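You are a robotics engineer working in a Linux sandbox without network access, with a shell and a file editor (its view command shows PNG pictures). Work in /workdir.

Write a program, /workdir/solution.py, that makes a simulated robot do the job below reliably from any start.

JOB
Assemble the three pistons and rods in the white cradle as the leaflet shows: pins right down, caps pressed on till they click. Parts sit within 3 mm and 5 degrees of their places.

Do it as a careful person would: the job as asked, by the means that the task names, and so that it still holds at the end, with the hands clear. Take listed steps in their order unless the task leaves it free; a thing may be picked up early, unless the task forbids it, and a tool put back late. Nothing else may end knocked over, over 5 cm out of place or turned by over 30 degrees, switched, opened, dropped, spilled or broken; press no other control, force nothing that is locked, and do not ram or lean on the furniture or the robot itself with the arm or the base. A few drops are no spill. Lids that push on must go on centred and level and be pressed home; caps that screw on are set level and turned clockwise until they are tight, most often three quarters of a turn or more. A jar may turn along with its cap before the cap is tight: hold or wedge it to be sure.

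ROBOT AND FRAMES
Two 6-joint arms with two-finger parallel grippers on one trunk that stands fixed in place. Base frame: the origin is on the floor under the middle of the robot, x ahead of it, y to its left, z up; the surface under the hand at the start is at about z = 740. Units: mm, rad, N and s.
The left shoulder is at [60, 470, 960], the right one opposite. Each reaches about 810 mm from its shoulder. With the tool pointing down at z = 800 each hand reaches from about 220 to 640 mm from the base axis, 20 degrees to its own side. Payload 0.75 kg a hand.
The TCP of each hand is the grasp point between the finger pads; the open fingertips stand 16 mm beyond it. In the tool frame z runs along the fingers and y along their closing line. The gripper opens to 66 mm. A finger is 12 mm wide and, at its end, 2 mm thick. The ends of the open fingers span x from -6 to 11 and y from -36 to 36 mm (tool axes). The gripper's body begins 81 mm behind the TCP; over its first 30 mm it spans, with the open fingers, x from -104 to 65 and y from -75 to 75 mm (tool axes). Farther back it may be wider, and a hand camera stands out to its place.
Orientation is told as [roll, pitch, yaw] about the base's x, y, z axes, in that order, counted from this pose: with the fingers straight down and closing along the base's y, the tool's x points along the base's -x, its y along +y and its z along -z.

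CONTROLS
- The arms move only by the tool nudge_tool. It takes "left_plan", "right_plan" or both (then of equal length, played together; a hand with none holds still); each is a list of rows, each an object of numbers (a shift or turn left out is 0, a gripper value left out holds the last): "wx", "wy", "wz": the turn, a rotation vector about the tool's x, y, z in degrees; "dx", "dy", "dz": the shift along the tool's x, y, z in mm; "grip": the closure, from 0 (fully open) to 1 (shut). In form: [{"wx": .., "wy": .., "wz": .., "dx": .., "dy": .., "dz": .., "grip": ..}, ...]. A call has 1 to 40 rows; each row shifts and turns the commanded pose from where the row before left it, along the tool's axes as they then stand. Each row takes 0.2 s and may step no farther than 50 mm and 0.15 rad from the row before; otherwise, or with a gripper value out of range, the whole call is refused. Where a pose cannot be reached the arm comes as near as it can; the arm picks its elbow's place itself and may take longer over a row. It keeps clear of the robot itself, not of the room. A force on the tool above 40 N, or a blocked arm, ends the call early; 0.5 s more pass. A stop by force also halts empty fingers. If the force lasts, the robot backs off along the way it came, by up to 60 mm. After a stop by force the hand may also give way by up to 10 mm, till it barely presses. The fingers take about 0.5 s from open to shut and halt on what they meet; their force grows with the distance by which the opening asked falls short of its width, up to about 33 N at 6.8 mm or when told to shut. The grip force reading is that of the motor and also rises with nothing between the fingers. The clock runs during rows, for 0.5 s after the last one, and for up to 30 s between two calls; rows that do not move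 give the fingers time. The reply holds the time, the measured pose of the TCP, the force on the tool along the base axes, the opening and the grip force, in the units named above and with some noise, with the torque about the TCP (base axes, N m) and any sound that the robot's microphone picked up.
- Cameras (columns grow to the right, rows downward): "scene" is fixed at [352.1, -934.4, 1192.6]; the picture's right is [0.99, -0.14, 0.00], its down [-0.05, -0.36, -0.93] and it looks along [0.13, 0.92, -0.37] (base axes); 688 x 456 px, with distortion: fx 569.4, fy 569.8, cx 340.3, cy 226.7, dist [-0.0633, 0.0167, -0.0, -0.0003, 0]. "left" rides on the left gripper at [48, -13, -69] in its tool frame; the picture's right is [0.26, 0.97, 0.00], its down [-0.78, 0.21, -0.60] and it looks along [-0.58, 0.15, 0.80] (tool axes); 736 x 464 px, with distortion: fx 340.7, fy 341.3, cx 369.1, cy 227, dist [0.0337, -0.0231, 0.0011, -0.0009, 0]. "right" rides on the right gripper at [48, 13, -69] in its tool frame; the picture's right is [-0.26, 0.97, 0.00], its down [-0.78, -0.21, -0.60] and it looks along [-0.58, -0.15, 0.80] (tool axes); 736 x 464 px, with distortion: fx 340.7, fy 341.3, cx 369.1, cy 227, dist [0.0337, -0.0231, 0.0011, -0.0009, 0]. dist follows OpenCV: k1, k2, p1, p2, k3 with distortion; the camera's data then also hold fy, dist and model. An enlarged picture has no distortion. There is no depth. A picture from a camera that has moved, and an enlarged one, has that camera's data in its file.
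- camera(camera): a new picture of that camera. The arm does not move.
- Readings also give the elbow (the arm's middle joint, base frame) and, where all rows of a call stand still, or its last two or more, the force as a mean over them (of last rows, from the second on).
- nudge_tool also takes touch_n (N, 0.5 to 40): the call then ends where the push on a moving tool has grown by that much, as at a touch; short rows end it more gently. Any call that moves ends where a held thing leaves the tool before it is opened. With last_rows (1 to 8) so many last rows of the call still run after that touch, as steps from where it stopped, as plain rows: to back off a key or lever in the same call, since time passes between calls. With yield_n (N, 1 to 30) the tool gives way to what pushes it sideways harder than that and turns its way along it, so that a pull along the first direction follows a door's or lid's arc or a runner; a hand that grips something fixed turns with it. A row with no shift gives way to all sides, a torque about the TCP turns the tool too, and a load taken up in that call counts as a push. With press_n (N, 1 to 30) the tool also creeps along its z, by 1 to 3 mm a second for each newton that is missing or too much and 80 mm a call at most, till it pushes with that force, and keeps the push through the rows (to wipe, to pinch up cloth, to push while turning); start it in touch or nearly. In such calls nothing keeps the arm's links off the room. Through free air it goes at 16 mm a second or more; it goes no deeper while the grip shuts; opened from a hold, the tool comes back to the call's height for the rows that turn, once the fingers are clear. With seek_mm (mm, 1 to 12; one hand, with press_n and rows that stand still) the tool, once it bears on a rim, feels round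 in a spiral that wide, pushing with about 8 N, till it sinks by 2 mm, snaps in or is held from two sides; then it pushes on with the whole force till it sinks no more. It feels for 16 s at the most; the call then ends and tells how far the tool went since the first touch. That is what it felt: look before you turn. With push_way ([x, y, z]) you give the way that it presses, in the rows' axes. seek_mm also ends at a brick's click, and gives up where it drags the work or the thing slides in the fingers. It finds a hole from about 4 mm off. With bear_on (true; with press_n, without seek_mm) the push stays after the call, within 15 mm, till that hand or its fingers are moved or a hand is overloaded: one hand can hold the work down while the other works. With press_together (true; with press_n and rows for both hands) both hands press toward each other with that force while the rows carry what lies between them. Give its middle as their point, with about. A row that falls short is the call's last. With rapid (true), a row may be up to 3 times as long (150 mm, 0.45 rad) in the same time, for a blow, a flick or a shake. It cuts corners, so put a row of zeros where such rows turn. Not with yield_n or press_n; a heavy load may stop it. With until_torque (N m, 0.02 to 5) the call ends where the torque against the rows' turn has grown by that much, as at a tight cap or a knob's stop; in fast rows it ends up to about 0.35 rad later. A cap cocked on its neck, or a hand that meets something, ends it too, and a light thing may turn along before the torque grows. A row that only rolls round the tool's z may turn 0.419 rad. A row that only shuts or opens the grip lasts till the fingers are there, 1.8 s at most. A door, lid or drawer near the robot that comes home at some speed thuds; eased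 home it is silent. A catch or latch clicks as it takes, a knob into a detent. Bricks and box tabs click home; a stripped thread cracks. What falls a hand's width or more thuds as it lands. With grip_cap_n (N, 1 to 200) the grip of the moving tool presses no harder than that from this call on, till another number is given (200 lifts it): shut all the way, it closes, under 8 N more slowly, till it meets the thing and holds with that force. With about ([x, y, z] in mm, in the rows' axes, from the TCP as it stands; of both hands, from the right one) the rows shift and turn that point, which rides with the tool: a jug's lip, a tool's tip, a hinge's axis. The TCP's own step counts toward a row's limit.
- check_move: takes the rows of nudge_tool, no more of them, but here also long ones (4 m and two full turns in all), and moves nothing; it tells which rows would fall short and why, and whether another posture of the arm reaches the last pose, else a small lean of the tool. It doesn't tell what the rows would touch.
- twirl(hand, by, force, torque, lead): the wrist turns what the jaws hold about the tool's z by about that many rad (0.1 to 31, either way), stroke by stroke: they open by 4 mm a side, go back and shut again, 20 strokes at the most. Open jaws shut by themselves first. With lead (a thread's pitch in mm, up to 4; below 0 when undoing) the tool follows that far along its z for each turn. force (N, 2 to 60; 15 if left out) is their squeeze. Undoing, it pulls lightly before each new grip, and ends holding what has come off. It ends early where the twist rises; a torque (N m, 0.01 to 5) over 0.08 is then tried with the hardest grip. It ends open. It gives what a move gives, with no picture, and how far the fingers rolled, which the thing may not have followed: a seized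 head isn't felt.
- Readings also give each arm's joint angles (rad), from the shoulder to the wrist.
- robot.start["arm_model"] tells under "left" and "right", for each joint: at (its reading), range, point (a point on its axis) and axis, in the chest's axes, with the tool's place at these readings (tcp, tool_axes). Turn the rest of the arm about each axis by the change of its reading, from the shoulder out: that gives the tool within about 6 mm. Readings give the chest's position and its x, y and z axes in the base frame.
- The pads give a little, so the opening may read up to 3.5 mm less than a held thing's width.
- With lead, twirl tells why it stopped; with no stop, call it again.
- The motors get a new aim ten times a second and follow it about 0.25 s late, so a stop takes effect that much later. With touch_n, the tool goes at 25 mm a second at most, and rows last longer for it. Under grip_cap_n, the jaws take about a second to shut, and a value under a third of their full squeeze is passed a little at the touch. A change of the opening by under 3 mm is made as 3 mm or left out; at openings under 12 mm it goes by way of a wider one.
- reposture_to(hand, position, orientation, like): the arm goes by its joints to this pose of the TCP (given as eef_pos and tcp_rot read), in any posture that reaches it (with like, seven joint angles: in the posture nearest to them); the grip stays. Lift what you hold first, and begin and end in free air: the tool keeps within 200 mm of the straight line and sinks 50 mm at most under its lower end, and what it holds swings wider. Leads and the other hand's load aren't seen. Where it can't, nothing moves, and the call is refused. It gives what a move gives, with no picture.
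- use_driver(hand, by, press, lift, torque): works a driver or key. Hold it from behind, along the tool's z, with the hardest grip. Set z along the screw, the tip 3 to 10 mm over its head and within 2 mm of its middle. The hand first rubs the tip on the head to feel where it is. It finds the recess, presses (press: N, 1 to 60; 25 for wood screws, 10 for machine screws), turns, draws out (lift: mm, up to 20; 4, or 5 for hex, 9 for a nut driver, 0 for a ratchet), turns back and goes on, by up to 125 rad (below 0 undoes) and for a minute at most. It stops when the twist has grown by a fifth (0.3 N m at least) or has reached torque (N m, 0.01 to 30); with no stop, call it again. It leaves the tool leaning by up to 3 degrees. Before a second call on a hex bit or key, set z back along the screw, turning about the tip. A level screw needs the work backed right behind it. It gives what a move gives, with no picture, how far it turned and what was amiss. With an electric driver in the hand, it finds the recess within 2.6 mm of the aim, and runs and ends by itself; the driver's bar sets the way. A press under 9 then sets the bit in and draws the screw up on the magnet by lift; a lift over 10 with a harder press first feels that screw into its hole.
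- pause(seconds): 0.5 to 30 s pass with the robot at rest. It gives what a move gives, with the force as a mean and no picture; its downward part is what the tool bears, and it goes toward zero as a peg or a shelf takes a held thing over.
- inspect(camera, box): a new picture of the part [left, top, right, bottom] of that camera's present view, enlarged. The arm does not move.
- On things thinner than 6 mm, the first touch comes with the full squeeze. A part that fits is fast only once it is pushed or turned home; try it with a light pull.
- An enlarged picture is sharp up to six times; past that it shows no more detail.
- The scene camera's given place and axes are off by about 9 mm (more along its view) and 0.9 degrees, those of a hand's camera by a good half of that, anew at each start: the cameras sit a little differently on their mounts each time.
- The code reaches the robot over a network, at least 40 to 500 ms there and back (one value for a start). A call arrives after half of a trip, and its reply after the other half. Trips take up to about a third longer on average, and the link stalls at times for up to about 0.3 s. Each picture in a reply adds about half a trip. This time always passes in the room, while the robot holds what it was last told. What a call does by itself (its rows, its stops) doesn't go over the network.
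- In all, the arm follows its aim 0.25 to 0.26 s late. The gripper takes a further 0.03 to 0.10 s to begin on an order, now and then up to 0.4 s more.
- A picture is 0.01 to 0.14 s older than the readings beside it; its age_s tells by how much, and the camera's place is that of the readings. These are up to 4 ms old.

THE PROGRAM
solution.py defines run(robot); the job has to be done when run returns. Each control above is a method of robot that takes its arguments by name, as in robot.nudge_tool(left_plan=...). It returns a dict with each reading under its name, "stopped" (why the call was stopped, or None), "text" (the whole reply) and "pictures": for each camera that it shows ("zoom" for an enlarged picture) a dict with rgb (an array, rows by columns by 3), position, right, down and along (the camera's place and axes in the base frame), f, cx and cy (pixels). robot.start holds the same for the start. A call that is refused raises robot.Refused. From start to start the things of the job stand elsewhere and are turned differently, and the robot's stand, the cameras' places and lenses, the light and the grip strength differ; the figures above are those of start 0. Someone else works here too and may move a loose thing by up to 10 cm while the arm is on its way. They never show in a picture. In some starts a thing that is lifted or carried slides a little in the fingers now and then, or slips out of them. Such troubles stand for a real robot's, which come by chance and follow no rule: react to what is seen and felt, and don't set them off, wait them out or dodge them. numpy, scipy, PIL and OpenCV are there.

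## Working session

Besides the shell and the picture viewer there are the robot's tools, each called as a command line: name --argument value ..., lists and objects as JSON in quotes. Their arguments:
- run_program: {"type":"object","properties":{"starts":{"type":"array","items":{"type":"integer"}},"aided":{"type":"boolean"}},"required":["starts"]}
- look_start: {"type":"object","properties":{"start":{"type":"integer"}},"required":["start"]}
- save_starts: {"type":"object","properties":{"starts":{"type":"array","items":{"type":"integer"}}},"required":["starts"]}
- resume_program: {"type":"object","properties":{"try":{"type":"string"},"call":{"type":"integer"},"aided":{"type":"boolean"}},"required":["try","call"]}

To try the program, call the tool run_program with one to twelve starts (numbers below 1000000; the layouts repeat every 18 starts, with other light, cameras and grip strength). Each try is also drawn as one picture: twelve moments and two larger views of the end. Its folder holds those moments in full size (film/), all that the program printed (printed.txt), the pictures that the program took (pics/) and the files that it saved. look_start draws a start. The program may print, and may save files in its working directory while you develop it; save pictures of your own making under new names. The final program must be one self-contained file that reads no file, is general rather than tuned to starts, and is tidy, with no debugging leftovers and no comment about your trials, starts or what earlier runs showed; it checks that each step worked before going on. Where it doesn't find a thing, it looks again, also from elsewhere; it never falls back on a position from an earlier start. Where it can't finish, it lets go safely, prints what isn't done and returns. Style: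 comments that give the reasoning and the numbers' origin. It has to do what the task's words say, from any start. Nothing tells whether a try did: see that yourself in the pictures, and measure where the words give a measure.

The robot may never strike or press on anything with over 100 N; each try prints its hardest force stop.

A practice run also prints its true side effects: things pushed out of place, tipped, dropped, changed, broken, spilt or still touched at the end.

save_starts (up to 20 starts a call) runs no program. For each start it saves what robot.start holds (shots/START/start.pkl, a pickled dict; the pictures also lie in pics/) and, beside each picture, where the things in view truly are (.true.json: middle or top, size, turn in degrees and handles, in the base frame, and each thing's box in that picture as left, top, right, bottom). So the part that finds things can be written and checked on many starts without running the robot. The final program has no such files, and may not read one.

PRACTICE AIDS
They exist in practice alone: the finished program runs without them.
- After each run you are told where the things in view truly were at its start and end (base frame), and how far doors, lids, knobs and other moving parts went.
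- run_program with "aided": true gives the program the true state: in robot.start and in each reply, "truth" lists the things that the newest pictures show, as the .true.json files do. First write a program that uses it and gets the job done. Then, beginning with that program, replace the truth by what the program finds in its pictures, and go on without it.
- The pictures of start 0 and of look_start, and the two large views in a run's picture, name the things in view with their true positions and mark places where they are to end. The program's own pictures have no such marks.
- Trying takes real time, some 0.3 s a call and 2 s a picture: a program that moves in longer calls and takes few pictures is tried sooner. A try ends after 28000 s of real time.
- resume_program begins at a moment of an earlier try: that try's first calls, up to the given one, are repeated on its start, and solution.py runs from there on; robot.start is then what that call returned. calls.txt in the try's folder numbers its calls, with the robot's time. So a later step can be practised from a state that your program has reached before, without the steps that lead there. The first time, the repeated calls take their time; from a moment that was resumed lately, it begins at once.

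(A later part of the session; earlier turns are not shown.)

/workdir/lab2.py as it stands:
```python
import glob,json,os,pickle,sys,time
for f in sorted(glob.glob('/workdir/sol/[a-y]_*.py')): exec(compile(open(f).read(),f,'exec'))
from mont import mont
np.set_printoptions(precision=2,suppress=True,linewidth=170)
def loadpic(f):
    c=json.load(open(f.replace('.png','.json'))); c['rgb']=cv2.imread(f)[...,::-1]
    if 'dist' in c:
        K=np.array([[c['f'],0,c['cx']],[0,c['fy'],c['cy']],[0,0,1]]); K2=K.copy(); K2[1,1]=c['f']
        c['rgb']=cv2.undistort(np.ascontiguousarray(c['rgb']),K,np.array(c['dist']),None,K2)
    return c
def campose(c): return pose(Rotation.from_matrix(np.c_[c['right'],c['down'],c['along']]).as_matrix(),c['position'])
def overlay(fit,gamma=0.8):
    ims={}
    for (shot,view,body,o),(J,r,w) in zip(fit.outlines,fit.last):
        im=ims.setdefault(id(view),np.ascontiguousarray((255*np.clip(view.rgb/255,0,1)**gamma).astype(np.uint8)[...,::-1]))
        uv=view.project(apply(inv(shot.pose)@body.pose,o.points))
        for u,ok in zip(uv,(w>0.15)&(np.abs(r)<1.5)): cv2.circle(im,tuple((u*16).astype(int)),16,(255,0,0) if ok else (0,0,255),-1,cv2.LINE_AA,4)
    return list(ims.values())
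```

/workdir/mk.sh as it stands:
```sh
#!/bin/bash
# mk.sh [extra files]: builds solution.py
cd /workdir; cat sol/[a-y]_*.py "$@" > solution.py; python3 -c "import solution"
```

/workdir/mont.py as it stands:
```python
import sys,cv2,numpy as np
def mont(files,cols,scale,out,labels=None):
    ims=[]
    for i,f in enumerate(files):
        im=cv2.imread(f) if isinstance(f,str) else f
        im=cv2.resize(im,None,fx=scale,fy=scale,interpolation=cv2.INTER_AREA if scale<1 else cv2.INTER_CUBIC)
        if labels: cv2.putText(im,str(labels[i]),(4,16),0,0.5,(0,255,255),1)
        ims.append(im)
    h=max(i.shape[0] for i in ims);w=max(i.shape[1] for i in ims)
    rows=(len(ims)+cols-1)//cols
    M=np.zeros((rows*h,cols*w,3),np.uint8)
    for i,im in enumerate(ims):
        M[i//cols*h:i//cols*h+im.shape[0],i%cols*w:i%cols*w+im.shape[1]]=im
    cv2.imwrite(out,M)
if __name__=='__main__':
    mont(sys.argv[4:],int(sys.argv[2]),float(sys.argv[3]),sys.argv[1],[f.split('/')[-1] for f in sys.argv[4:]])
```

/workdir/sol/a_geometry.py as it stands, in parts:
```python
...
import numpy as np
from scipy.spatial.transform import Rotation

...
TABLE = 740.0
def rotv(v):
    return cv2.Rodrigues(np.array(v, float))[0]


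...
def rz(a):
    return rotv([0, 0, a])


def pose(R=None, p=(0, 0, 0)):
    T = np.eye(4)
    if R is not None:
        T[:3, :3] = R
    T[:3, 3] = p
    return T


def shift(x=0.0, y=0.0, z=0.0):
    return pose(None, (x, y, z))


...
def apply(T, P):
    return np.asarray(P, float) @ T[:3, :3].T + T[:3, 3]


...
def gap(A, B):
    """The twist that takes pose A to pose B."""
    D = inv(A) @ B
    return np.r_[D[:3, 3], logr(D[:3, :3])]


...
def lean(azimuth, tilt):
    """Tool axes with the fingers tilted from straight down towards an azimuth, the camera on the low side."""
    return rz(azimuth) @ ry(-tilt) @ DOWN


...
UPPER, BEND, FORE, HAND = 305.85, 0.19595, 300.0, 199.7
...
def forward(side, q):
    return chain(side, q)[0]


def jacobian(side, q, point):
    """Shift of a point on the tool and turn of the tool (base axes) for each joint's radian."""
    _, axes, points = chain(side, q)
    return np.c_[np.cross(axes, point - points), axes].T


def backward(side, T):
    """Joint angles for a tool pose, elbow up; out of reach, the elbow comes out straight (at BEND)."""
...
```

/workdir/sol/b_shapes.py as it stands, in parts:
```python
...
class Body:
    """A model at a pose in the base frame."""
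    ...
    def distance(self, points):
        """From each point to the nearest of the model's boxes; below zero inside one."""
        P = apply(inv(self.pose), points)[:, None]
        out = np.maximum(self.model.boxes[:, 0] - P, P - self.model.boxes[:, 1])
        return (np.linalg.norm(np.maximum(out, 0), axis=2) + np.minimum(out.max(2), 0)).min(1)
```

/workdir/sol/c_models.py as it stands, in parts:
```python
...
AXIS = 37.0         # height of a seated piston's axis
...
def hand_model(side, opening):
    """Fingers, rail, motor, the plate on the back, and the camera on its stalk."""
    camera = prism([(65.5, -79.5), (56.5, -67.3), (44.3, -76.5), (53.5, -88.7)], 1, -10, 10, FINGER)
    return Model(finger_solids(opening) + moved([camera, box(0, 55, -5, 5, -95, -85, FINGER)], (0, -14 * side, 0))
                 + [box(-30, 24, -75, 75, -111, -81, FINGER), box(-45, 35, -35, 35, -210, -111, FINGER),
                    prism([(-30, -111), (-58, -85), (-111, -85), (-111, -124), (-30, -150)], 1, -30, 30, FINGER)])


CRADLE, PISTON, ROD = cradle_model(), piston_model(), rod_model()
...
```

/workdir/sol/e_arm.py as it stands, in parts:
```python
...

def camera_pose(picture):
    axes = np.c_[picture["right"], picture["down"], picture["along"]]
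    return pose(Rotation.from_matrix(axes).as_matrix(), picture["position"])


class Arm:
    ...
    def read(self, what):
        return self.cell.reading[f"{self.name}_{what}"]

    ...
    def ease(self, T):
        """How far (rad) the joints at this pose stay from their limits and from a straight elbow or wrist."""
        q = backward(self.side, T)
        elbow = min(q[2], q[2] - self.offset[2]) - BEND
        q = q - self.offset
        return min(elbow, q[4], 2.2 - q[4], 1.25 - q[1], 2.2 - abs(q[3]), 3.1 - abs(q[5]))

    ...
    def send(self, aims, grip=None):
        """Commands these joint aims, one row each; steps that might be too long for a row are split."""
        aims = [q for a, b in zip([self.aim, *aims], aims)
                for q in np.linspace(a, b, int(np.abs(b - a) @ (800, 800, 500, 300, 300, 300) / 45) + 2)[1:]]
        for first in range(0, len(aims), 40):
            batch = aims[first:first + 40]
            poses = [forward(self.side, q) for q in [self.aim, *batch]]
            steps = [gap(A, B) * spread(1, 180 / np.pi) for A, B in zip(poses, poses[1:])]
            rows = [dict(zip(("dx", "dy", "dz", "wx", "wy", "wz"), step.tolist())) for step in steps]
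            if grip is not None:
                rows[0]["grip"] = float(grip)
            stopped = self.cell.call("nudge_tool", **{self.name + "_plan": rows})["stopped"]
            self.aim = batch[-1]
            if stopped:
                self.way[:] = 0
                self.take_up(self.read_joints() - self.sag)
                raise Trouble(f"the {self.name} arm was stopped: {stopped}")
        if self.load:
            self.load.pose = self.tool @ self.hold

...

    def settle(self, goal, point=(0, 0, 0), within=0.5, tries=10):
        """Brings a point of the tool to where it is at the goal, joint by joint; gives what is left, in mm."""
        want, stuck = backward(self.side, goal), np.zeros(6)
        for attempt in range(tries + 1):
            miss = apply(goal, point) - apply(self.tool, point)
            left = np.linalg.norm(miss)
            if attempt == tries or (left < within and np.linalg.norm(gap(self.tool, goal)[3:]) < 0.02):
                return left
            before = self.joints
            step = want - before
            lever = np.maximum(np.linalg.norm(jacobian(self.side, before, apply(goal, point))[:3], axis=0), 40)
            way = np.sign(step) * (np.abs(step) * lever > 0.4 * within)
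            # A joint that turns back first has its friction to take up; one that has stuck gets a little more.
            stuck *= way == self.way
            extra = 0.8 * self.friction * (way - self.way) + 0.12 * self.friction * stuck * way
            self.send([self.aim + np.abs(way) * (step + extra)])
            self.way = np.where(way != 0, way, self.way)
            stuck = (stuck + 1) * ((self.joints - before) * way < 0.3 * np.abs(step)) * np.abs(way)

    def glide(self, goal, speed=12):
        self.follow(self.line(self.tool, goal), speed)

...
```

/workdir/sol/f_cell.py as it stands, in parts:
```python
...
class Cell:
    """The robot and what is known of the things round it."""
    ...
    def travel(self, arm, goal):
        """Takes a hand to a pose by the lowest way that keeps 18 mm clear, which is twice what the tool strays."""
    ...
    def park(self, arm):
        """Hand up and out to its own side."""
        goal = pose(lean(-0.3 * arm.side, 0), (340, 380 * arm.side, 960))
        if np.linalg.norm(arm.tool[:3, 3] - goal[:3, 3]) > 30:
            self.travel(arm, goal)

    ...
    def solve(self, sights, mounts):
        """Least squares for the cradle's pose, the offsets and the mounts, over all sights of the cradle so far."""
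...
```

```bash
cd /workdir && cat > t15.py <<'E'
from lab2 import *
L=pickle.load(open('layouts.pkl','rb'))
def grip(point,closing,down,angle,depth):
    y=np.array(closing,float); z=rotv(y*-angle)@np.array(down,float)
    return pose(np.c_[np.cross(y,z),y,z],point)@shift(-4.2,0,depth-15.6)
def ease(side,T):
    q=backward(side,T); return min(q[2]-BEND,q[4],2.2-q[4],1.25-q[1],2.2-abs(q[3]),3.1-abs(q[5]))
def clearance(points,bodies):
    least=min(40.,points[:,2].min()-TABLE)
    for b in bodies:
        near=points[np.linalg.norm(points-b.middle,axis=1)<b.model.radius+least]
        if len(near): least=min(least,b.distance(near).min())
    return least
H={s:hand_model(s,64) for s in (1,-1)}
print(len(H[1].skin))
for s,(o,yaw,T) in L.items():
    C=Body(CRADLE,pose(rz(yaw),(*o,TABLE)))
    line=f'{s:2d} {o.round()} '
    for lane in (1,0,-1):
        P=C.pose@shift(0.4,lane*90,AXIS); best=[]
        side=lane or (1 if P[1,3]>0 else -1)
        for x in (8,16,24,32,38,44):
          for phi in range(0,50,5):
            for lam in range(20,65,4):
                f=np.radians(phi)*-side
                G=grip((x,0,0),(0,np.cos(f),np.sin(f)),(0,np.sin(f),-np.cos(f)),np.radians(lam),7)
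                e=ease(side,P@G)
                if e<0.2: continue
                c=clearance(apply(P@G,H[side].skin),[C])
                best.append((min(e/0.4,c/5),x,phi,lam,round(e,2),round(c,1)))
        best.sort(reverse=True)
        line+=' | %s'%(' '.join(str(v) for v in best[0][1:]) if best else None)
        if lane==0:
            b=[b for b in best if b[1]>=32]; line+=' (%s)'%(' '.join(str(v) for v in b[0][1:]) if b else None)
    print(line)
E
python3 t15.py
```

```text
1225
 0 [610.  36.]  | 44 10 40 0.23 3.4 | 8 45 28 0.21 -8.7 (None) | 8 20 52 0.2 -7.2
 1 [609. -37.]  | 16 35 52 0.22 -8.1 | 8 45 32 0.21 -8.4 (None) | 44 5 52 0.22 4.1
 2 [609. -36.]  | 16 35 52 0.22 -8.1 | 8 30 48 0.21 -8.7 (None) | 44 5 52 0.22 4.1
 3 [601. -15.]  | 44 25 36 0.21 -1.6 | None (None) | 32 0 56 0.2 2.3
 4 [619. -14.]  | 38 30 40 0.2 -5.3 | None (None) | 8 0 56 0.22 0.6
 5 [602. -26.]  | 8 10 52 0.21 -5.0 | 8 30 48 0.2 -8.7 (None) | 44 10 44 0.23 2.7
 6 [609.  15.]  | 44 15 36 0.2 1.4 | None (None) | 8 5 56 0.2 -2.3
 7 [600.  -2.]  | 44 20 36 0.22 0.7 | None (None) | 44 15 48 0.2 0.7
 8 [615. -26.]  | 8 15 48 0.2 -7.2 | None (None) | 44 15 48 0.21 0.7
 9 [600.  15.]  | 44 10 40 0.21 3.4 | None (None) | 8 0 56 0.2 0.6
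10 [609.  15.]  | 44 15 36 0.2 1.4 | None (None) | 8 5 56 0.2 -2.3
11 [617. -43.]  | 8 45 32 0.2 -8.4 | 8 30 44 0.2 -8.8 (None) | 44 10 44 0.22 2.7
12 [610.  20.]  | 44 10 44 0.2 2.7 | None (None) | 8 10 56 0.2 -3.7
13 [612. -22.]  | 8 15 56 0.21 -7.2 | None (None) | 44 10 52 0.2 1.4
14 [608.  -8.]  | 44 25 36 0.2 -1.6 | None (None) | 16 0 56 0.21 0.6
15 [598. -16.]  | 44 20 44 0.2 -0.6 | None (None) | 44 10 44 0.21 2.7
16 [612. -26.]  | 8 15 52 0.21 -7.2 | None (None) | 44 10 48 0.21 2.0
17 [600. -39.]  | 8 15 52 0.21 -7.2 | 8 20 48 0.2 -7.3 (None) | 44 10 40 0.26 3.4
```

```bash
cd /workdir && python3 - <<'E'
import pickle
s=pickle.load(open('shots/0/start.pkl','rb'))
print(s.keys())
for j in s['arm_model']['left']['joints'] if 'joints' in s['arm_model']['left'] else s['arm_model']['left']: print(j)
print(s['arm_model']['left'])
print(s['text'])
E
```

```text
dict_keys(['stopped', 'text', 't', 'left_eef_pos', 'left_tcp_rot', 'left_ft_force', 'left_torque', 'left_gripper_width', 'left_grip_force', 'left_joint angles', 'left_elbow', 'right_eef_pos', 'right_tcp_rot', 'right_ft_force', 'right_torque', 'right_gripper_width', 'right_grip_force', 'right_joint angles', 'right_elbow', 'chest position', 'chest axes', 'pictures', 'arm_model'])
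at
range
point
axis
slides
tcp
tool_axes
{'at': [0.21049, 0.10681, 0.0, 1.62769, -0.0007, 1.42873, 0.20839], 'range': [[-3.05433, 3.05433], [-1.81514, 1.22173], [0.0, 0.0], [0.03491, 3.10669], [-3.05433, 3.05433], [-1.8326, 2.19911], [-3.05433, 3.05433]], 'point': [[60.0, 470.0, -48.0], [60.0, 470.0, 0.0], [60.0, 470.0, 0.0], [149.2, 450.9, 291.9], [342.1, 409.7, 259.3], [438.6, 389.1, 243.0], [436.4, 389.6, 138.3]], 'axis': [[0.0, 0.0, -1.0], [0.209, 0.9779, 0.0], [0.0, 0.0, 0.0], [0.209, 0.9779, 0.0], [-0.9648, 0.2062, 0.163], [0.2091, 0.9779, 0.0006], [0.0211, -0.0052, 0.9998]], 'slides': [False, False, False, False, False, False, False], 'tcp': [434.5, 390.1, 43.3], 'tool_axes': [[-0.9998, 0.0014, 0.0203], [0.0015, 1.0, 0.0051], [-0.0203, 0.0052, -0.9998]]}
t: 0.0
left_eef_pos: [434.4, 390.2, 1003.2]
left_tcp_rot: [0.006, 0.021, -0.002]
left_ft_force: [0.8, 0.0, 0.2]
left_torque: [0.0, 0.01, 0.0]
left_gripper_width: 66.0
left_grip_force: 0.0
left_joint angles: [0.211, 0.106, 0.0, 1.628, 0.0, 1.429, 0.208]
left_elbow: [148.8, 450.9, 1252.0]
right_eef_pos: [348.4, -39.2, 956.9]
right_tcp_rot: [-0.019, 0.014, 0.009]
right_ft_force: [-0.2, 1.3, -0.2]
right_torque: [-0.01, 0.03, 0.0]
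right_gripper_width: 66.0
right_grip_force: 0.0
right_joint angles: [0.981, 0.623, 0.0, 0.988, 0.002, 1.555, 0.972]
right_elbow: [184.8, -284.0, 1169.1]
chest position: [-0.2, 0.0, 959.9]
chest axes: [[1.0, 0.0001, 0.0], [-0.0001, 1.0, 0.0], [0.0, 0.0, 1.0]]
```

```bash
cd /workdir && sed -i 's/1.25-q\[1\]/0.2+4*(1.23-q[1])/' t15.py && sed -i 's/for x in (8,16,24,32,38,44)/for x in (6,12,18,24,32,38,44)/; s/range(20,65,4)/range(20,69,2)/; s/range(0,50,5)/range(0,45,3)/' t15.py && python3 t15.py
```

```text
1225
 0 [610.  36.]  | 44 0 40 0.62 7.6 | 44 36 28 0.28 -2.2 (44 36 28 0.28 -2.2) | 32 0 58 0.22 2.3
 1 [609. -37.]  | 44 9 52 0.21 1.9 | 12 0 58 0.25 0.7 (44 18 48 0.23 -0.4) | 44 0 40 0.63 7.6
 2 [609. -36.]  | 44 9 52 0.22 1.9 | 12 0 58 0.27 0.7 (44 18 48 0.21 -0.4) | 44 0 40 0.61 7.6
 3 [601. -15.]  | 44 3 50 0.46 5.6 | 6 0 58 0.23 0.7 (44 30 40 0.22 -3.1) | 44 0 44 0.63 7.3
 4 [619. -14.]  | 44 6 52 0.28 3.5 | 6 9 62 0.21 -3.4 (32 27 52 0.2 -7.0) | 44 0 54 0.53 6.6
 5 [602. -26.]  | 44 6 48 0.35 4.2 | 12 0 58 0.21 0.7 (44 21 44 0.2 -1.2) | 44 0 40 0.61 7.6
 6 [609.  15.]  | 44 0 46 0.59 7.2 | 44 36 36 0.21 -3.6 (44 36 36 0.21 -3.6) | 44 3 54 0.38 4.9
 7 [600.  -2.]  | 44 0 52 0.57 6.9 | 6 6 58 0.21 -2.8 (44 33 46 0.21 -4.7) | 44 0 48 0.6 7.1
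 8 [615. -26.]  | 44 9 48 0.23 2.5 | 6 3 60 0.25 -0.9 (44 30 44 0.21 -3.6) | 44 0 46 0.62 7.2
 9 [600.  15.]  | 44 0 42 0.61 7.5 | 44 36 30 0.24 -2.5 (44 36 30 0.24 -2.5) | 44 0 56 0.46 6.0
10 [609.  15.]  | 44 0 46 0.59 7.2 | 44 36 36 0.21 -3.6 (44 36 36 0.21 -3.6) | 44 3 54 0.38 4.9
11 [617. -43.]  | 12 0 58 0.24 0.7 | 6 0 58 0.27 0.7 (44 21 46 0.21 -1.7) | 44 0 42 0.64 7.5
12 [610.  20.]  | 44 0 44 0.59 7.3 | 44 36 36 0.25 -3.6 (44 36 36 0.25 -3.6) | 38 0 56 0.33 4.3
13 [612. -22.]  | 44 6 52 0.3 3.5 | 6 6 60 0.22 -2.7 (44 33 40 0.2 -3.6) | 44 0 44 0.59 7.3
14 [608.  -8.]  | 44 3 50 0.44 5.6 | 6 6 60 0.22 -2.7 (38 30 46 0.2 -5.7) | 44 0 50 0.57 7.1
15 [598. -16.]  | 44 3 48 0.47 5.9 | 6 0 58 0.24 0.7 (44 21 50 0.22 -2.6) | 44 0 42 0.62 7.5
16 [612. -26.]  | 44 6 54 0.25 3.2 | 6 6 60 0.24 -2.7 (44 33 38 0.22 -3.3) | 44 0 44 0.62 7.3
17 [600. -39.]  | 44 6 54 0.25 3.2 | 44 12 56 0.25 0.9 (44 12 56 0.25 0.9) | 44 0 38 0.67 7.7
```

```bash
cd /workdir && cat > t16.py <<'E'
exec(open('t15.py').read().split("print(len")[0])
for s,(o,yaw,T) in L.items():
    C=Body(CRADLE,pose(rz(yaw),(*o,TABLE)))
    line=f'{s:2d} {o.round()} '
    for dx,dz,xs in ((0.4,8,(6,12,18)),(0.4,8,(26,32,38,44)),(-18,10.5,(26,32,38,44)),(-26,10.5,(26,32,38,44))):
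        P=C.pose@shift(dx,0,AXIS+dz); best=[]
        side=(1 if P[1,3]>0 else -1)
        for x in xs:
          for phi in range(0,40,3):
            for lam in range(30,69,2):
                f=np.radians(phi)*-side
                G=grip((x,0,0),(0,np.cos(f),np.sin(f)),(0,np.sin(f),-np.cos(f)),np.radians(lam),7)
                e=ease(side,P@G)
                if e<0.2: continue
                c=clearance(apply(P@G,H[side].skin),[C])
                best.append((min(e/0.4,c/5),x,phi,lam,round(e,2),round(c,1)))
        best.sort(reverse=True)
        line+=' | %-20s'%(' '.join(str(v) for v in best[0][1:]) if best else None)
    print(line)
E
python3 t16.py; ls runs/007_start0/pics | head -80
```

```text
 0 [610.  36.]  | 6 9 54 0.3 3.6       | 44 24 40 0.21 1.3    | 26 12 56 0.4 4.6     | 26 9 52 0.42 6.0    
 1 [609. -37.]  | 6 3 56 0.5 6.8       | 26 9 62 0.34 3.7     | 26 6 54 0.59 7.5     | 26 6 60 0.66 7.8    
 2 [609. -36.]  | 6 3 56 0.52 6.8      | 26 6 58 0.31 5.2     | 26 6 56 0.6 7.6      | 26 3 56 0.63 9.3    
 3 [601. -15.]  | 6 6 60 0.47 5.3      | 26 9 58 0.25 3.5     | 26 9 62 0.51 6.2     | 26 6 54 0.6 7.5     
 4 [619. -14.]  | 6 9 62 0.29 3.7      | 32 24 52 0.21 -2.7   | 26 12 62 0.36 4.5    | 26 9 56 0.45 5.9    
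 5 [602. -26.]  | 6 3 56 0.46 6.8      | 26 9 62 0.31 3.7     | 26 6 54 0.55 7.5     | 26 6 60 0.62 7.8    
 6 [609.  15.]  | 6 15 56 0.21 0.6     | 44 33 38 0.22 0.2    | 26 15 54 0.23 3.0    | 26 15 60 0.26 3.3   
 7 [600.  -2.]  | 6 9 62 0.33 3.7      | 44 30 46 0.22 0.3    | 26 9 56 0.37 5.9     | 26 9 58 0.48 6.0    
 8 [615. -26.]  | 6 6 58 0.41 5.2      | 26 12 62 0.22 2.0    | 26 9 58 0.49 6.0     | 26 6 56 0.53 7.6    
 9 [600.  15.]  | 6 12 58 0.22 2.3     | 44 33 32 0.26 0.9    | 26 12 52 0.27 4.5    | 26 12 54 0.38 4.5   
10 [609.  15.]  | 6 15 56 0.21 0.6     | 44 33 38 0.22 0.2    | 26 15 54 0.23 3.0    | 26 15 60 0.26 3.3   
11 [617. -43.]  | 6 3 56 0.43 6.8      | 26 9 60 0.3 3.6      | 26 6 56 0.52 7.6     | 26 6 58 0.62 7.7    
12 [610.  20.]  | 6 12 58 0.2 2.3      | 44 30 42 0.23 0.7    | 26 15 60 0.27 3.3    | 26 12 52 0.36 4.5   
13 [612. -22.]  | 6 6 56 0.31 5.1      | 44 27 50 0.27 0.8    | 26 9 54 0.41 5.8     | 26 9 60 0.49 6.1    
14 [608.  -8.]  | 6 6 58 0.3 5.2       | 26 15 56 0.2 0.0     | 26 9 56 0.38 5.9     | 26 9 60 0.48 6.1    
15 [598. -16.]  | 6 6 60 0.48 5.3      | 26 9 58 0.28 3.5     | 26 9 62 0.52 6.2     | 26 6 56 0.6 7.6     
16 [612. -26.]  | 6 6 56 0.33 5.1      | 44 24 56 0.22 0.9    | 26 9 54 0.43 5.8     | 26 9 60 0.5 6.1     
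17 [600. -39.]  | 6 3 60 0.58 7.0      | 26 6 58 0.42 5.2     | 26 6 60 0.65 7.8     | 26 3 54 0.7 9.2     
000_left.json
000_left.png
000_right.json
000_right.png
000_scene.json
000_scene.png
005_right.json
005_right.png
006_zoom.json
006_zoom.png
010_right.json
010_right.png
011_zoom.json
011_zoom.png
012_zoom.json
012_zoom.png
015_right.json
015_right.png
016_zoom.json
016_zoom.png
017_zoom.json
017_zoom.png
024_right.json
024_right.png
025_zoom.json
025_zoom.png
026_zoom.json
026_zoom.png
029_right.json
029_right.png
030_zoom.json
030_zoom.png
031_zoom.json
031_zoom.png
035_right.json
035_right.png
036_zoom.json
036_zoom.png
037_zoom.json
037_zoom.png
040_right.json
040_right.png
041_zoom.json
041_zoom.png
045_right.json
045_right.png
046_zoom.json
046_zoom.png
049_zoom.json
049_zoom.png
050_zoom.json
050_zoom.png
053_zoom.json
053_zoom.png
054_zoom.json
054_zoom.png
057_right.json
057_right.png
058_zoom.json
058_zoom.png
063_left.json
063_left.png
064_zoom.json
064_zoom.png
065_zoom.json
065_zoom.png
069_left.json
069_left.png
070_zoom.json
070_zoom.png
076_left.json
076_left.png
077_zoom.json
077_zoom.png
078_zoom.json
078_zoom.png
085_left.json
085_left.png
086_zoom.json
086_zoom.png
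```

```bash
cd /workdir && cat mont.py && python3 mont.py viz/m1.png 4 0.5 runs/007_start0/pics/0[0-9][0-9]_zoom.png
```

```text
import sys,cv2,numpy as np
def mont(files,cols,scale,out,labels=None):
    ims=[]
    for i,f in enumerate(files):
        im=cv2.imread(f) if isinstance(f,str) else f
        im=cv2.resize(im,None,fx=scale,fy=scale,interpolation=cv2.INTER_AREA if scale<1 else cv2.INTER_CUBIC)
        if labels: cv2.putText(im,str(labels[i]),(4,16),0,0.5,(0,255,255),1)
        ims.append(im)
    h=max(i.shape[0] for i in ims);w=max(i.shape[1] for i in ims)
    rows=(len(ims)+cols-1)//cols
    M=np.zeros((rows*h,cols*w,3),np.uint8)
    for i,im in enumerate(ims):
        M[i//cols*h:i//cols*h+im.shape[0],i%cols*w:i%cols*w+im.shape[1]]=im
    cv2.imwrite(out,M)
if __name__=='__main__':
    mont(sys.argv[4:],int(sys.argv[2]),float(sys.argv[3]),sys.argv[1],[f.split('/')[-1] for f in sys.argv[4:]])
```

View /workdir/viz/m1.png

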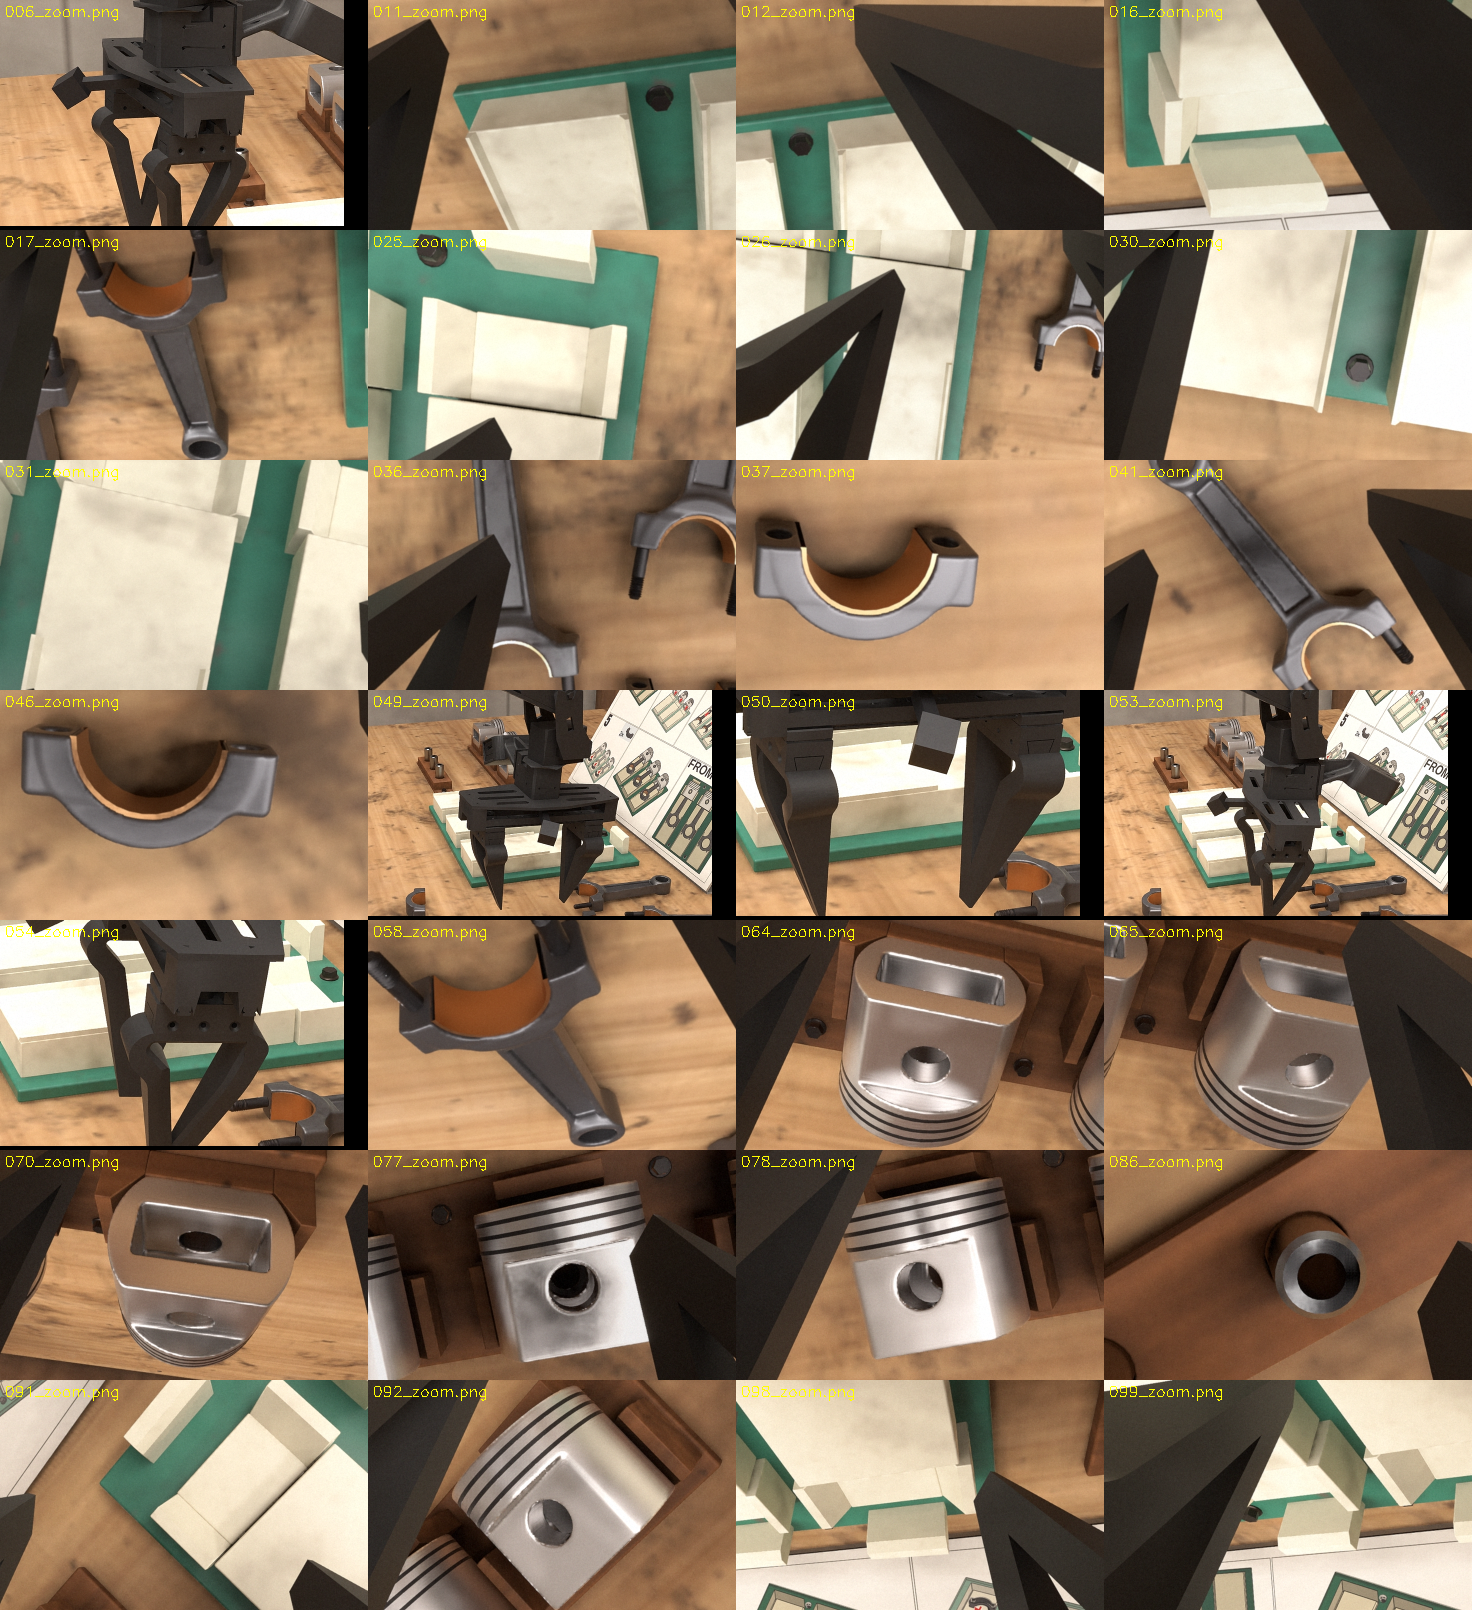

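```bash
cd /workdir
python3 - <<'E'
import re
s=open('sol/e_arm.py').read()
a=s.index('    def settle('); b=s.index('    def glide(')
s=s[:a]+'''    def settle(self, goal, point=TIP, within=0.5, stride=5.0, give=10.0):
        """Creeps straight on till a point of the tool is where it is at the goal; gives what is left of the way.

        Any turn of the commanded pose shakes the wrist by a few mrad, which is a millimetre at the fingers. So the
        three big joints do the work with plain shifts, each going on the way that it last went if that will do.
        The move ends early when the command has run ahead by give mm, which means that the tool touches something.
        """
        start, end = apply(self.tool, point), apply(goal, point)
        length = np.linalg.norm(end - start)
        forth, ahead = (end - start) / max(length, 1e-6), 0.0
        for _ in range(int(1.5 * length / stride) + 14):
            here = apply(self.tool, point)
            miss = end - here
            if np.linalg.norm(miss * SLACK) < within or ahead > give:
                break
            miss -= forth * max(0, miss @ forth - stride)
            J = jacobian(self.side, self.joints, apply(self.tool, (0, 0, -HAND)))[:3, :3]
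            way = np.where(self.way[:3] < 0, -1, 1)
            steps, rest = nnls(SLACK[:, None] * J * way, SLACK * miss)
            if rest < max(0.7 * within, 0.25 * np.linalg.norm(miss)):
                aim, old = self.aim + np.r_[way * steps, 0, 0, 0], forward(self.side, self.aim)
                wrist = apply(forward(self.side, aim), (0, 0, -HAND))
                self.send([backward(self.side, pose(old[:3, :3], wrist) @ shift(z=HAND))])
                ahead = max(0.0, ahead + (J @ (way * steps) + here - apply(self.tool, point)) @ forth)
            else:
                # A joint that has to turn back first takes up most of its friction, with the wrist kept as it is.
                back = np.linalg.solve(J, miss) * way * np.linalg.norm(J, axis=0) < -0.5 * within
                self.way[:3] = np.where(back, -way, way)
                self.send([self.aim + np.r_[1.6 * back * self.way[:3] * self.friction[:3], 0, 0, 0]])
            if TRACE is not None:
                TRACE.append((rest < max(0.7 * within, 0.25 * np.linalg.norm(miss)), end - apply(self.tool, point), self.way[:3].copy(), ahead))
        return end - apply(self.tool, point)

'''+s[b:]
s=s.replace('''

def camera_pose''','''TRACE = None
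TIP = np.array([4.2, 0, 15.6])          # between the fingers' ends, in the tool's axes
SLACK = np.array([1, 1, 0.6])           # heights matter less than places: what is set down finds its own


def camera_pose''')
s=s.replace("1.25 - q[1]","0.2 + 4 * (1.22 - q[1])")
s=s.replace("step.tolist()))","step.round(5).tolist()))")
open('sol/e_arm.py','w').write(s)
s=open('sol/a_geometry.py').read()
s=s.replace("from scipy.spatial","from scipy.optimize import nnls\nfrom scipy.spatial")
open('sol/a_geometry.py','w').write(s)
E
cat > exp.py <<'E'
def run(robot):
    global TRACE
    cell=Cell(robot); arm=cell.arms[1]; cell.park(cell.arms[0]); rng=np.random.default_rng(1)
    log=open('log.txt','w'); res=[]
    for i in range(16):
        while True:
            p=np.array([rng.uniform(480,650),rng.uniform(-120,20),rng.uniform(830,850)])
            T=pose(lean(rng.uniform(-.1,.7),rng.uniform(.5,1.0)),p)@shift(*-TIP)
            if 0.25<arm.ease(T)<0.7: break
        cell.travel(arm,shift(z=25)@T); arm.glide(T); e0=apply(T,TIP)-apply(arm.tool,TIP)
        TRACE=[]; left=arm.settle(T,within=0.4)
        print(i,'ease %.2f'%arm.ease(T),'first',e0,'left',left,len(TRACE),'ang',gap(T,arm.tool)[3:]*57.3)
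        print(i,e0,file=log)
        for t in TRACE: print('   ',*t,file=log)
        G=shift(z=-20)@T if i%2 else shift(-3)@T
        if i%2==0:
            G=shift(25)@T
            if arm.ease(G)<0.22: continue
        TRACE=[]; left=arm.settle(G,within=0.4); off=np.array([t[1] for t in TRACE]); k=2 if i%2 else 0
        print('    creep left',left,len(TRACE),'side',np.abs(np.delete(off,k,1)).max(0),'ang',gap(T,arm.tool)[3:]*57.3)
        print('  creep',file=log)
        for t in TRACE: print('   ',*t,file=log)
E
./mk.sh dev.py exp.py
```

```text
(no output)
```

run_program --starts '[0]'

```text
start 0: the program ran to its end; ended at 505 s after 509 calls; force stops 0; side effects: none; picture: runs/016_start0/film.png
truly, at the start (base frame, mm): piston middle [571.0, 422.0, 779.0], turned -83.0 degrees; connecting rod middle [641.0, -169.0, 748.0], turned -83.0 degrees; gudgeon pin middle [445.0, 344.0, 763.0], turned -83.0 degrees; piston middle [582.0, 332.0, 779.0], turned -83.0 degrees; connecting rod middle [696.0, -252.0, 748.0], turned -97.0 degrees; gudgeon pin middle [451.0, 296.0, 763.0], turned -83.0 degrees; piston middle [593.0, 243.0, 779.0], turned -83.0 degrees; connecting rod middle [640.0, -374.0, 748.0], turned -62.0 degrees; gudgeon pin middle [457.0, 249.0, 763.0], turned -83.0 degrees; big-end cap middle [388.0, -166.0, 748.0], turned -94.0 degrees; big-end cap middle [579.0, -249.0, 748.0], turned -90.0 degrees; big-end cap middle [518.0, -374.0, 748.0], turned -107.0 degrees
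truly, at the end (base frame, mm): piston middle [571.0, 422.0, 779.0], turned -83.0 degrees; connecting rod middle [641.0, -169.0, 748.0], turned -83.0 degrees; gudgeon pin middle [445.0, 344.0, 763.0], turned -83.0 degrees; piston middle [582.0, 332.0, 779.0], turned -83.0 degrees; connecting rod middle [696.0, -252.0, 748.0], turned -97.0 degrees; gudgeon pin middle [451.0, 296.0, 763.0], turned -83.0 degrees; piston middle [593.0, 243.0, 779.0], turned -83.0 degrees; connecting rod middle [640.0, -374.0, 748.0], turned -62.0 degrees; gudgeon pin middle [457.0, 249.0, 763.0], turned -83.0 degrees; big-end cap middle [388.0, -166.0, 748.0], turned -94.0 degrees; big-end cap middle [579.0, -249.0, 748.0], turned -90.0 degrees; big-end cap middle [518.0, -374.0, 748.0], turned -107.0 degrees; leaflet middle [811.0, 43.0, 873.0], turned -81.0 degrees
13 0.07] 7 side [1.47 3.77] ang [0.39 0.57 0.36]
1 ease 0.46 first [ 1.39 -0.65  1.06] left [1.08 0.18 8.97] 14 ang [ 0.28  0.5  -0.22]
    creep left [-1.41 -1.95 -4.56] 8 side [1.41 1.95] ang [0.16 0.04 0.48]
2 ease 0.67 first [1.21 2.75 1.5 ] left [-0.1   0.31 -0.19] 8 ang [0.42 0.61 0.17]
    creep left [-0.6  -0.98 -5.01] 21 side [3.43 5.01] ang [0.13 0.44 0.17]
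3 ease 0.58 first [-1.29  0.63  0.65] left [-0.18  0.09 -0.35] 13 ang [-0.04  0.01  0.12]
    creep left [ 0.75 -0.89 -1.94] 20 side [2.16 2.1 ] ang [-0.07  0.12 -0.13]
4 ease 0.61 first [ 1.15 -0.8   2.25] left [0.72 2.25 2.84] 14 ang [ 0.45  0.51 -0.14]
    creep left [-0.29  1.6   0.52] 21 side [ 3.72 18.43] ang [0.06 0.4  0.35]
5 ease 0.40 first [1.92 0.96 3.24] left [ 0.54  0.65 -4.88] 15 ang [0.3  0.15 0.28]
    creep left [-0.66 -1.37 -5.46] 21 side [1.56 2.  ] ang [0.08 0.44 0.38]
6 ease 0.41 first [ 1.61 -0.69  3.47] left [0.93 0.42 0.24] 15 ang [ 0.07  0.23 -0.12]
    creep left [-0.18  0.38  1.47] 21 side [1.87 2.15] ang [-0.22  0.46  0.01]
7 ease 0.56 first [ 1.11 -2.14 -1.91] left [0.74 0.28 1.27] 14 ang [-0.43  0.33  0.09]
    creep left [-0.21 -0.12 -0.46] 13 side [1.25 2.44] ang [-0.35  0.16  0.17]
8 ease 0.28 first [ 1.14 -0.37  1.81] left [ 0.34  0.07 -0.27] 4 ang [0.24 0.5  0.39]
    creep left [-1.12 -0.28 -1.53] 21 side [1.84 2.45] ang [0.11 0.16 0.08]
9 ease 0.62 first [ 3.1 -1.2  1.4] left [-0.12  1.48 -0.31] 15 ang [ 0.26  0.49 -0.02]
    creep left [0.08 1.12 0.09] 20 side [1.59 1.89] ang [0.08 0.49 0.15]
10 ease 0.70 first [ 2.5  -1.8  -0.24] left [0.07 0.6  1.34] 14 ang [0.23 0.47 0.08]
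    creep left [-0.07 -0.05 -0.07] 21 side [1.81 6.34] ang [0.08 0.36 0.26]
11 ease 0.46 first [ 2.96 -1.36  0.81] left [ 0.06  0.26 -0.13] 11 ang [0.26 0.44 0.12]
    creep left [-0.27  0.06  0.01] 16 side [1.61 1.37] ang [0.19 0.72 0.01]
12 ease 0.31 first [0.88 0.92 4.31] left [ 0.09 -0.12 -0.5 ] 9 ang [ 0.23  0.7  -0.05]
    creep left [ 0.25 -0.27  0.13] 7 side [2.81 2.39] ang [0.06 0.87 0.28]
13 ease 0.51 first [ 2.08 -1.62  0.31] left [1.33 0.99 2.32] 14 ang [ 0.3   0.72 -0.48]
    creep left [0.33 1.5  0.33] 19 side [2.58 2.09] ang [ 0.36  0.78 -0.38]
14 ease 0.38 first [ 3.01 -0.9   0.32] left [ 0.01 -0.33 -0.16] 10 ang [0.27 0.63 0.04]
    creep left [-0.    0.23 -0.48] 20 side [2.16 4.06] ang [ 0.13  0.51 -0.04]
15 ease 0.51 first [1.14 0.63 0.75] left [-0.76 -0.15 -0.8 ] 14 ang [ 0.44  0.87 -0.09]
    creep left [0.06 0.72 1.52] 20 side [2.   1.53] ang [ 0.69  0.99 -0.01]
```

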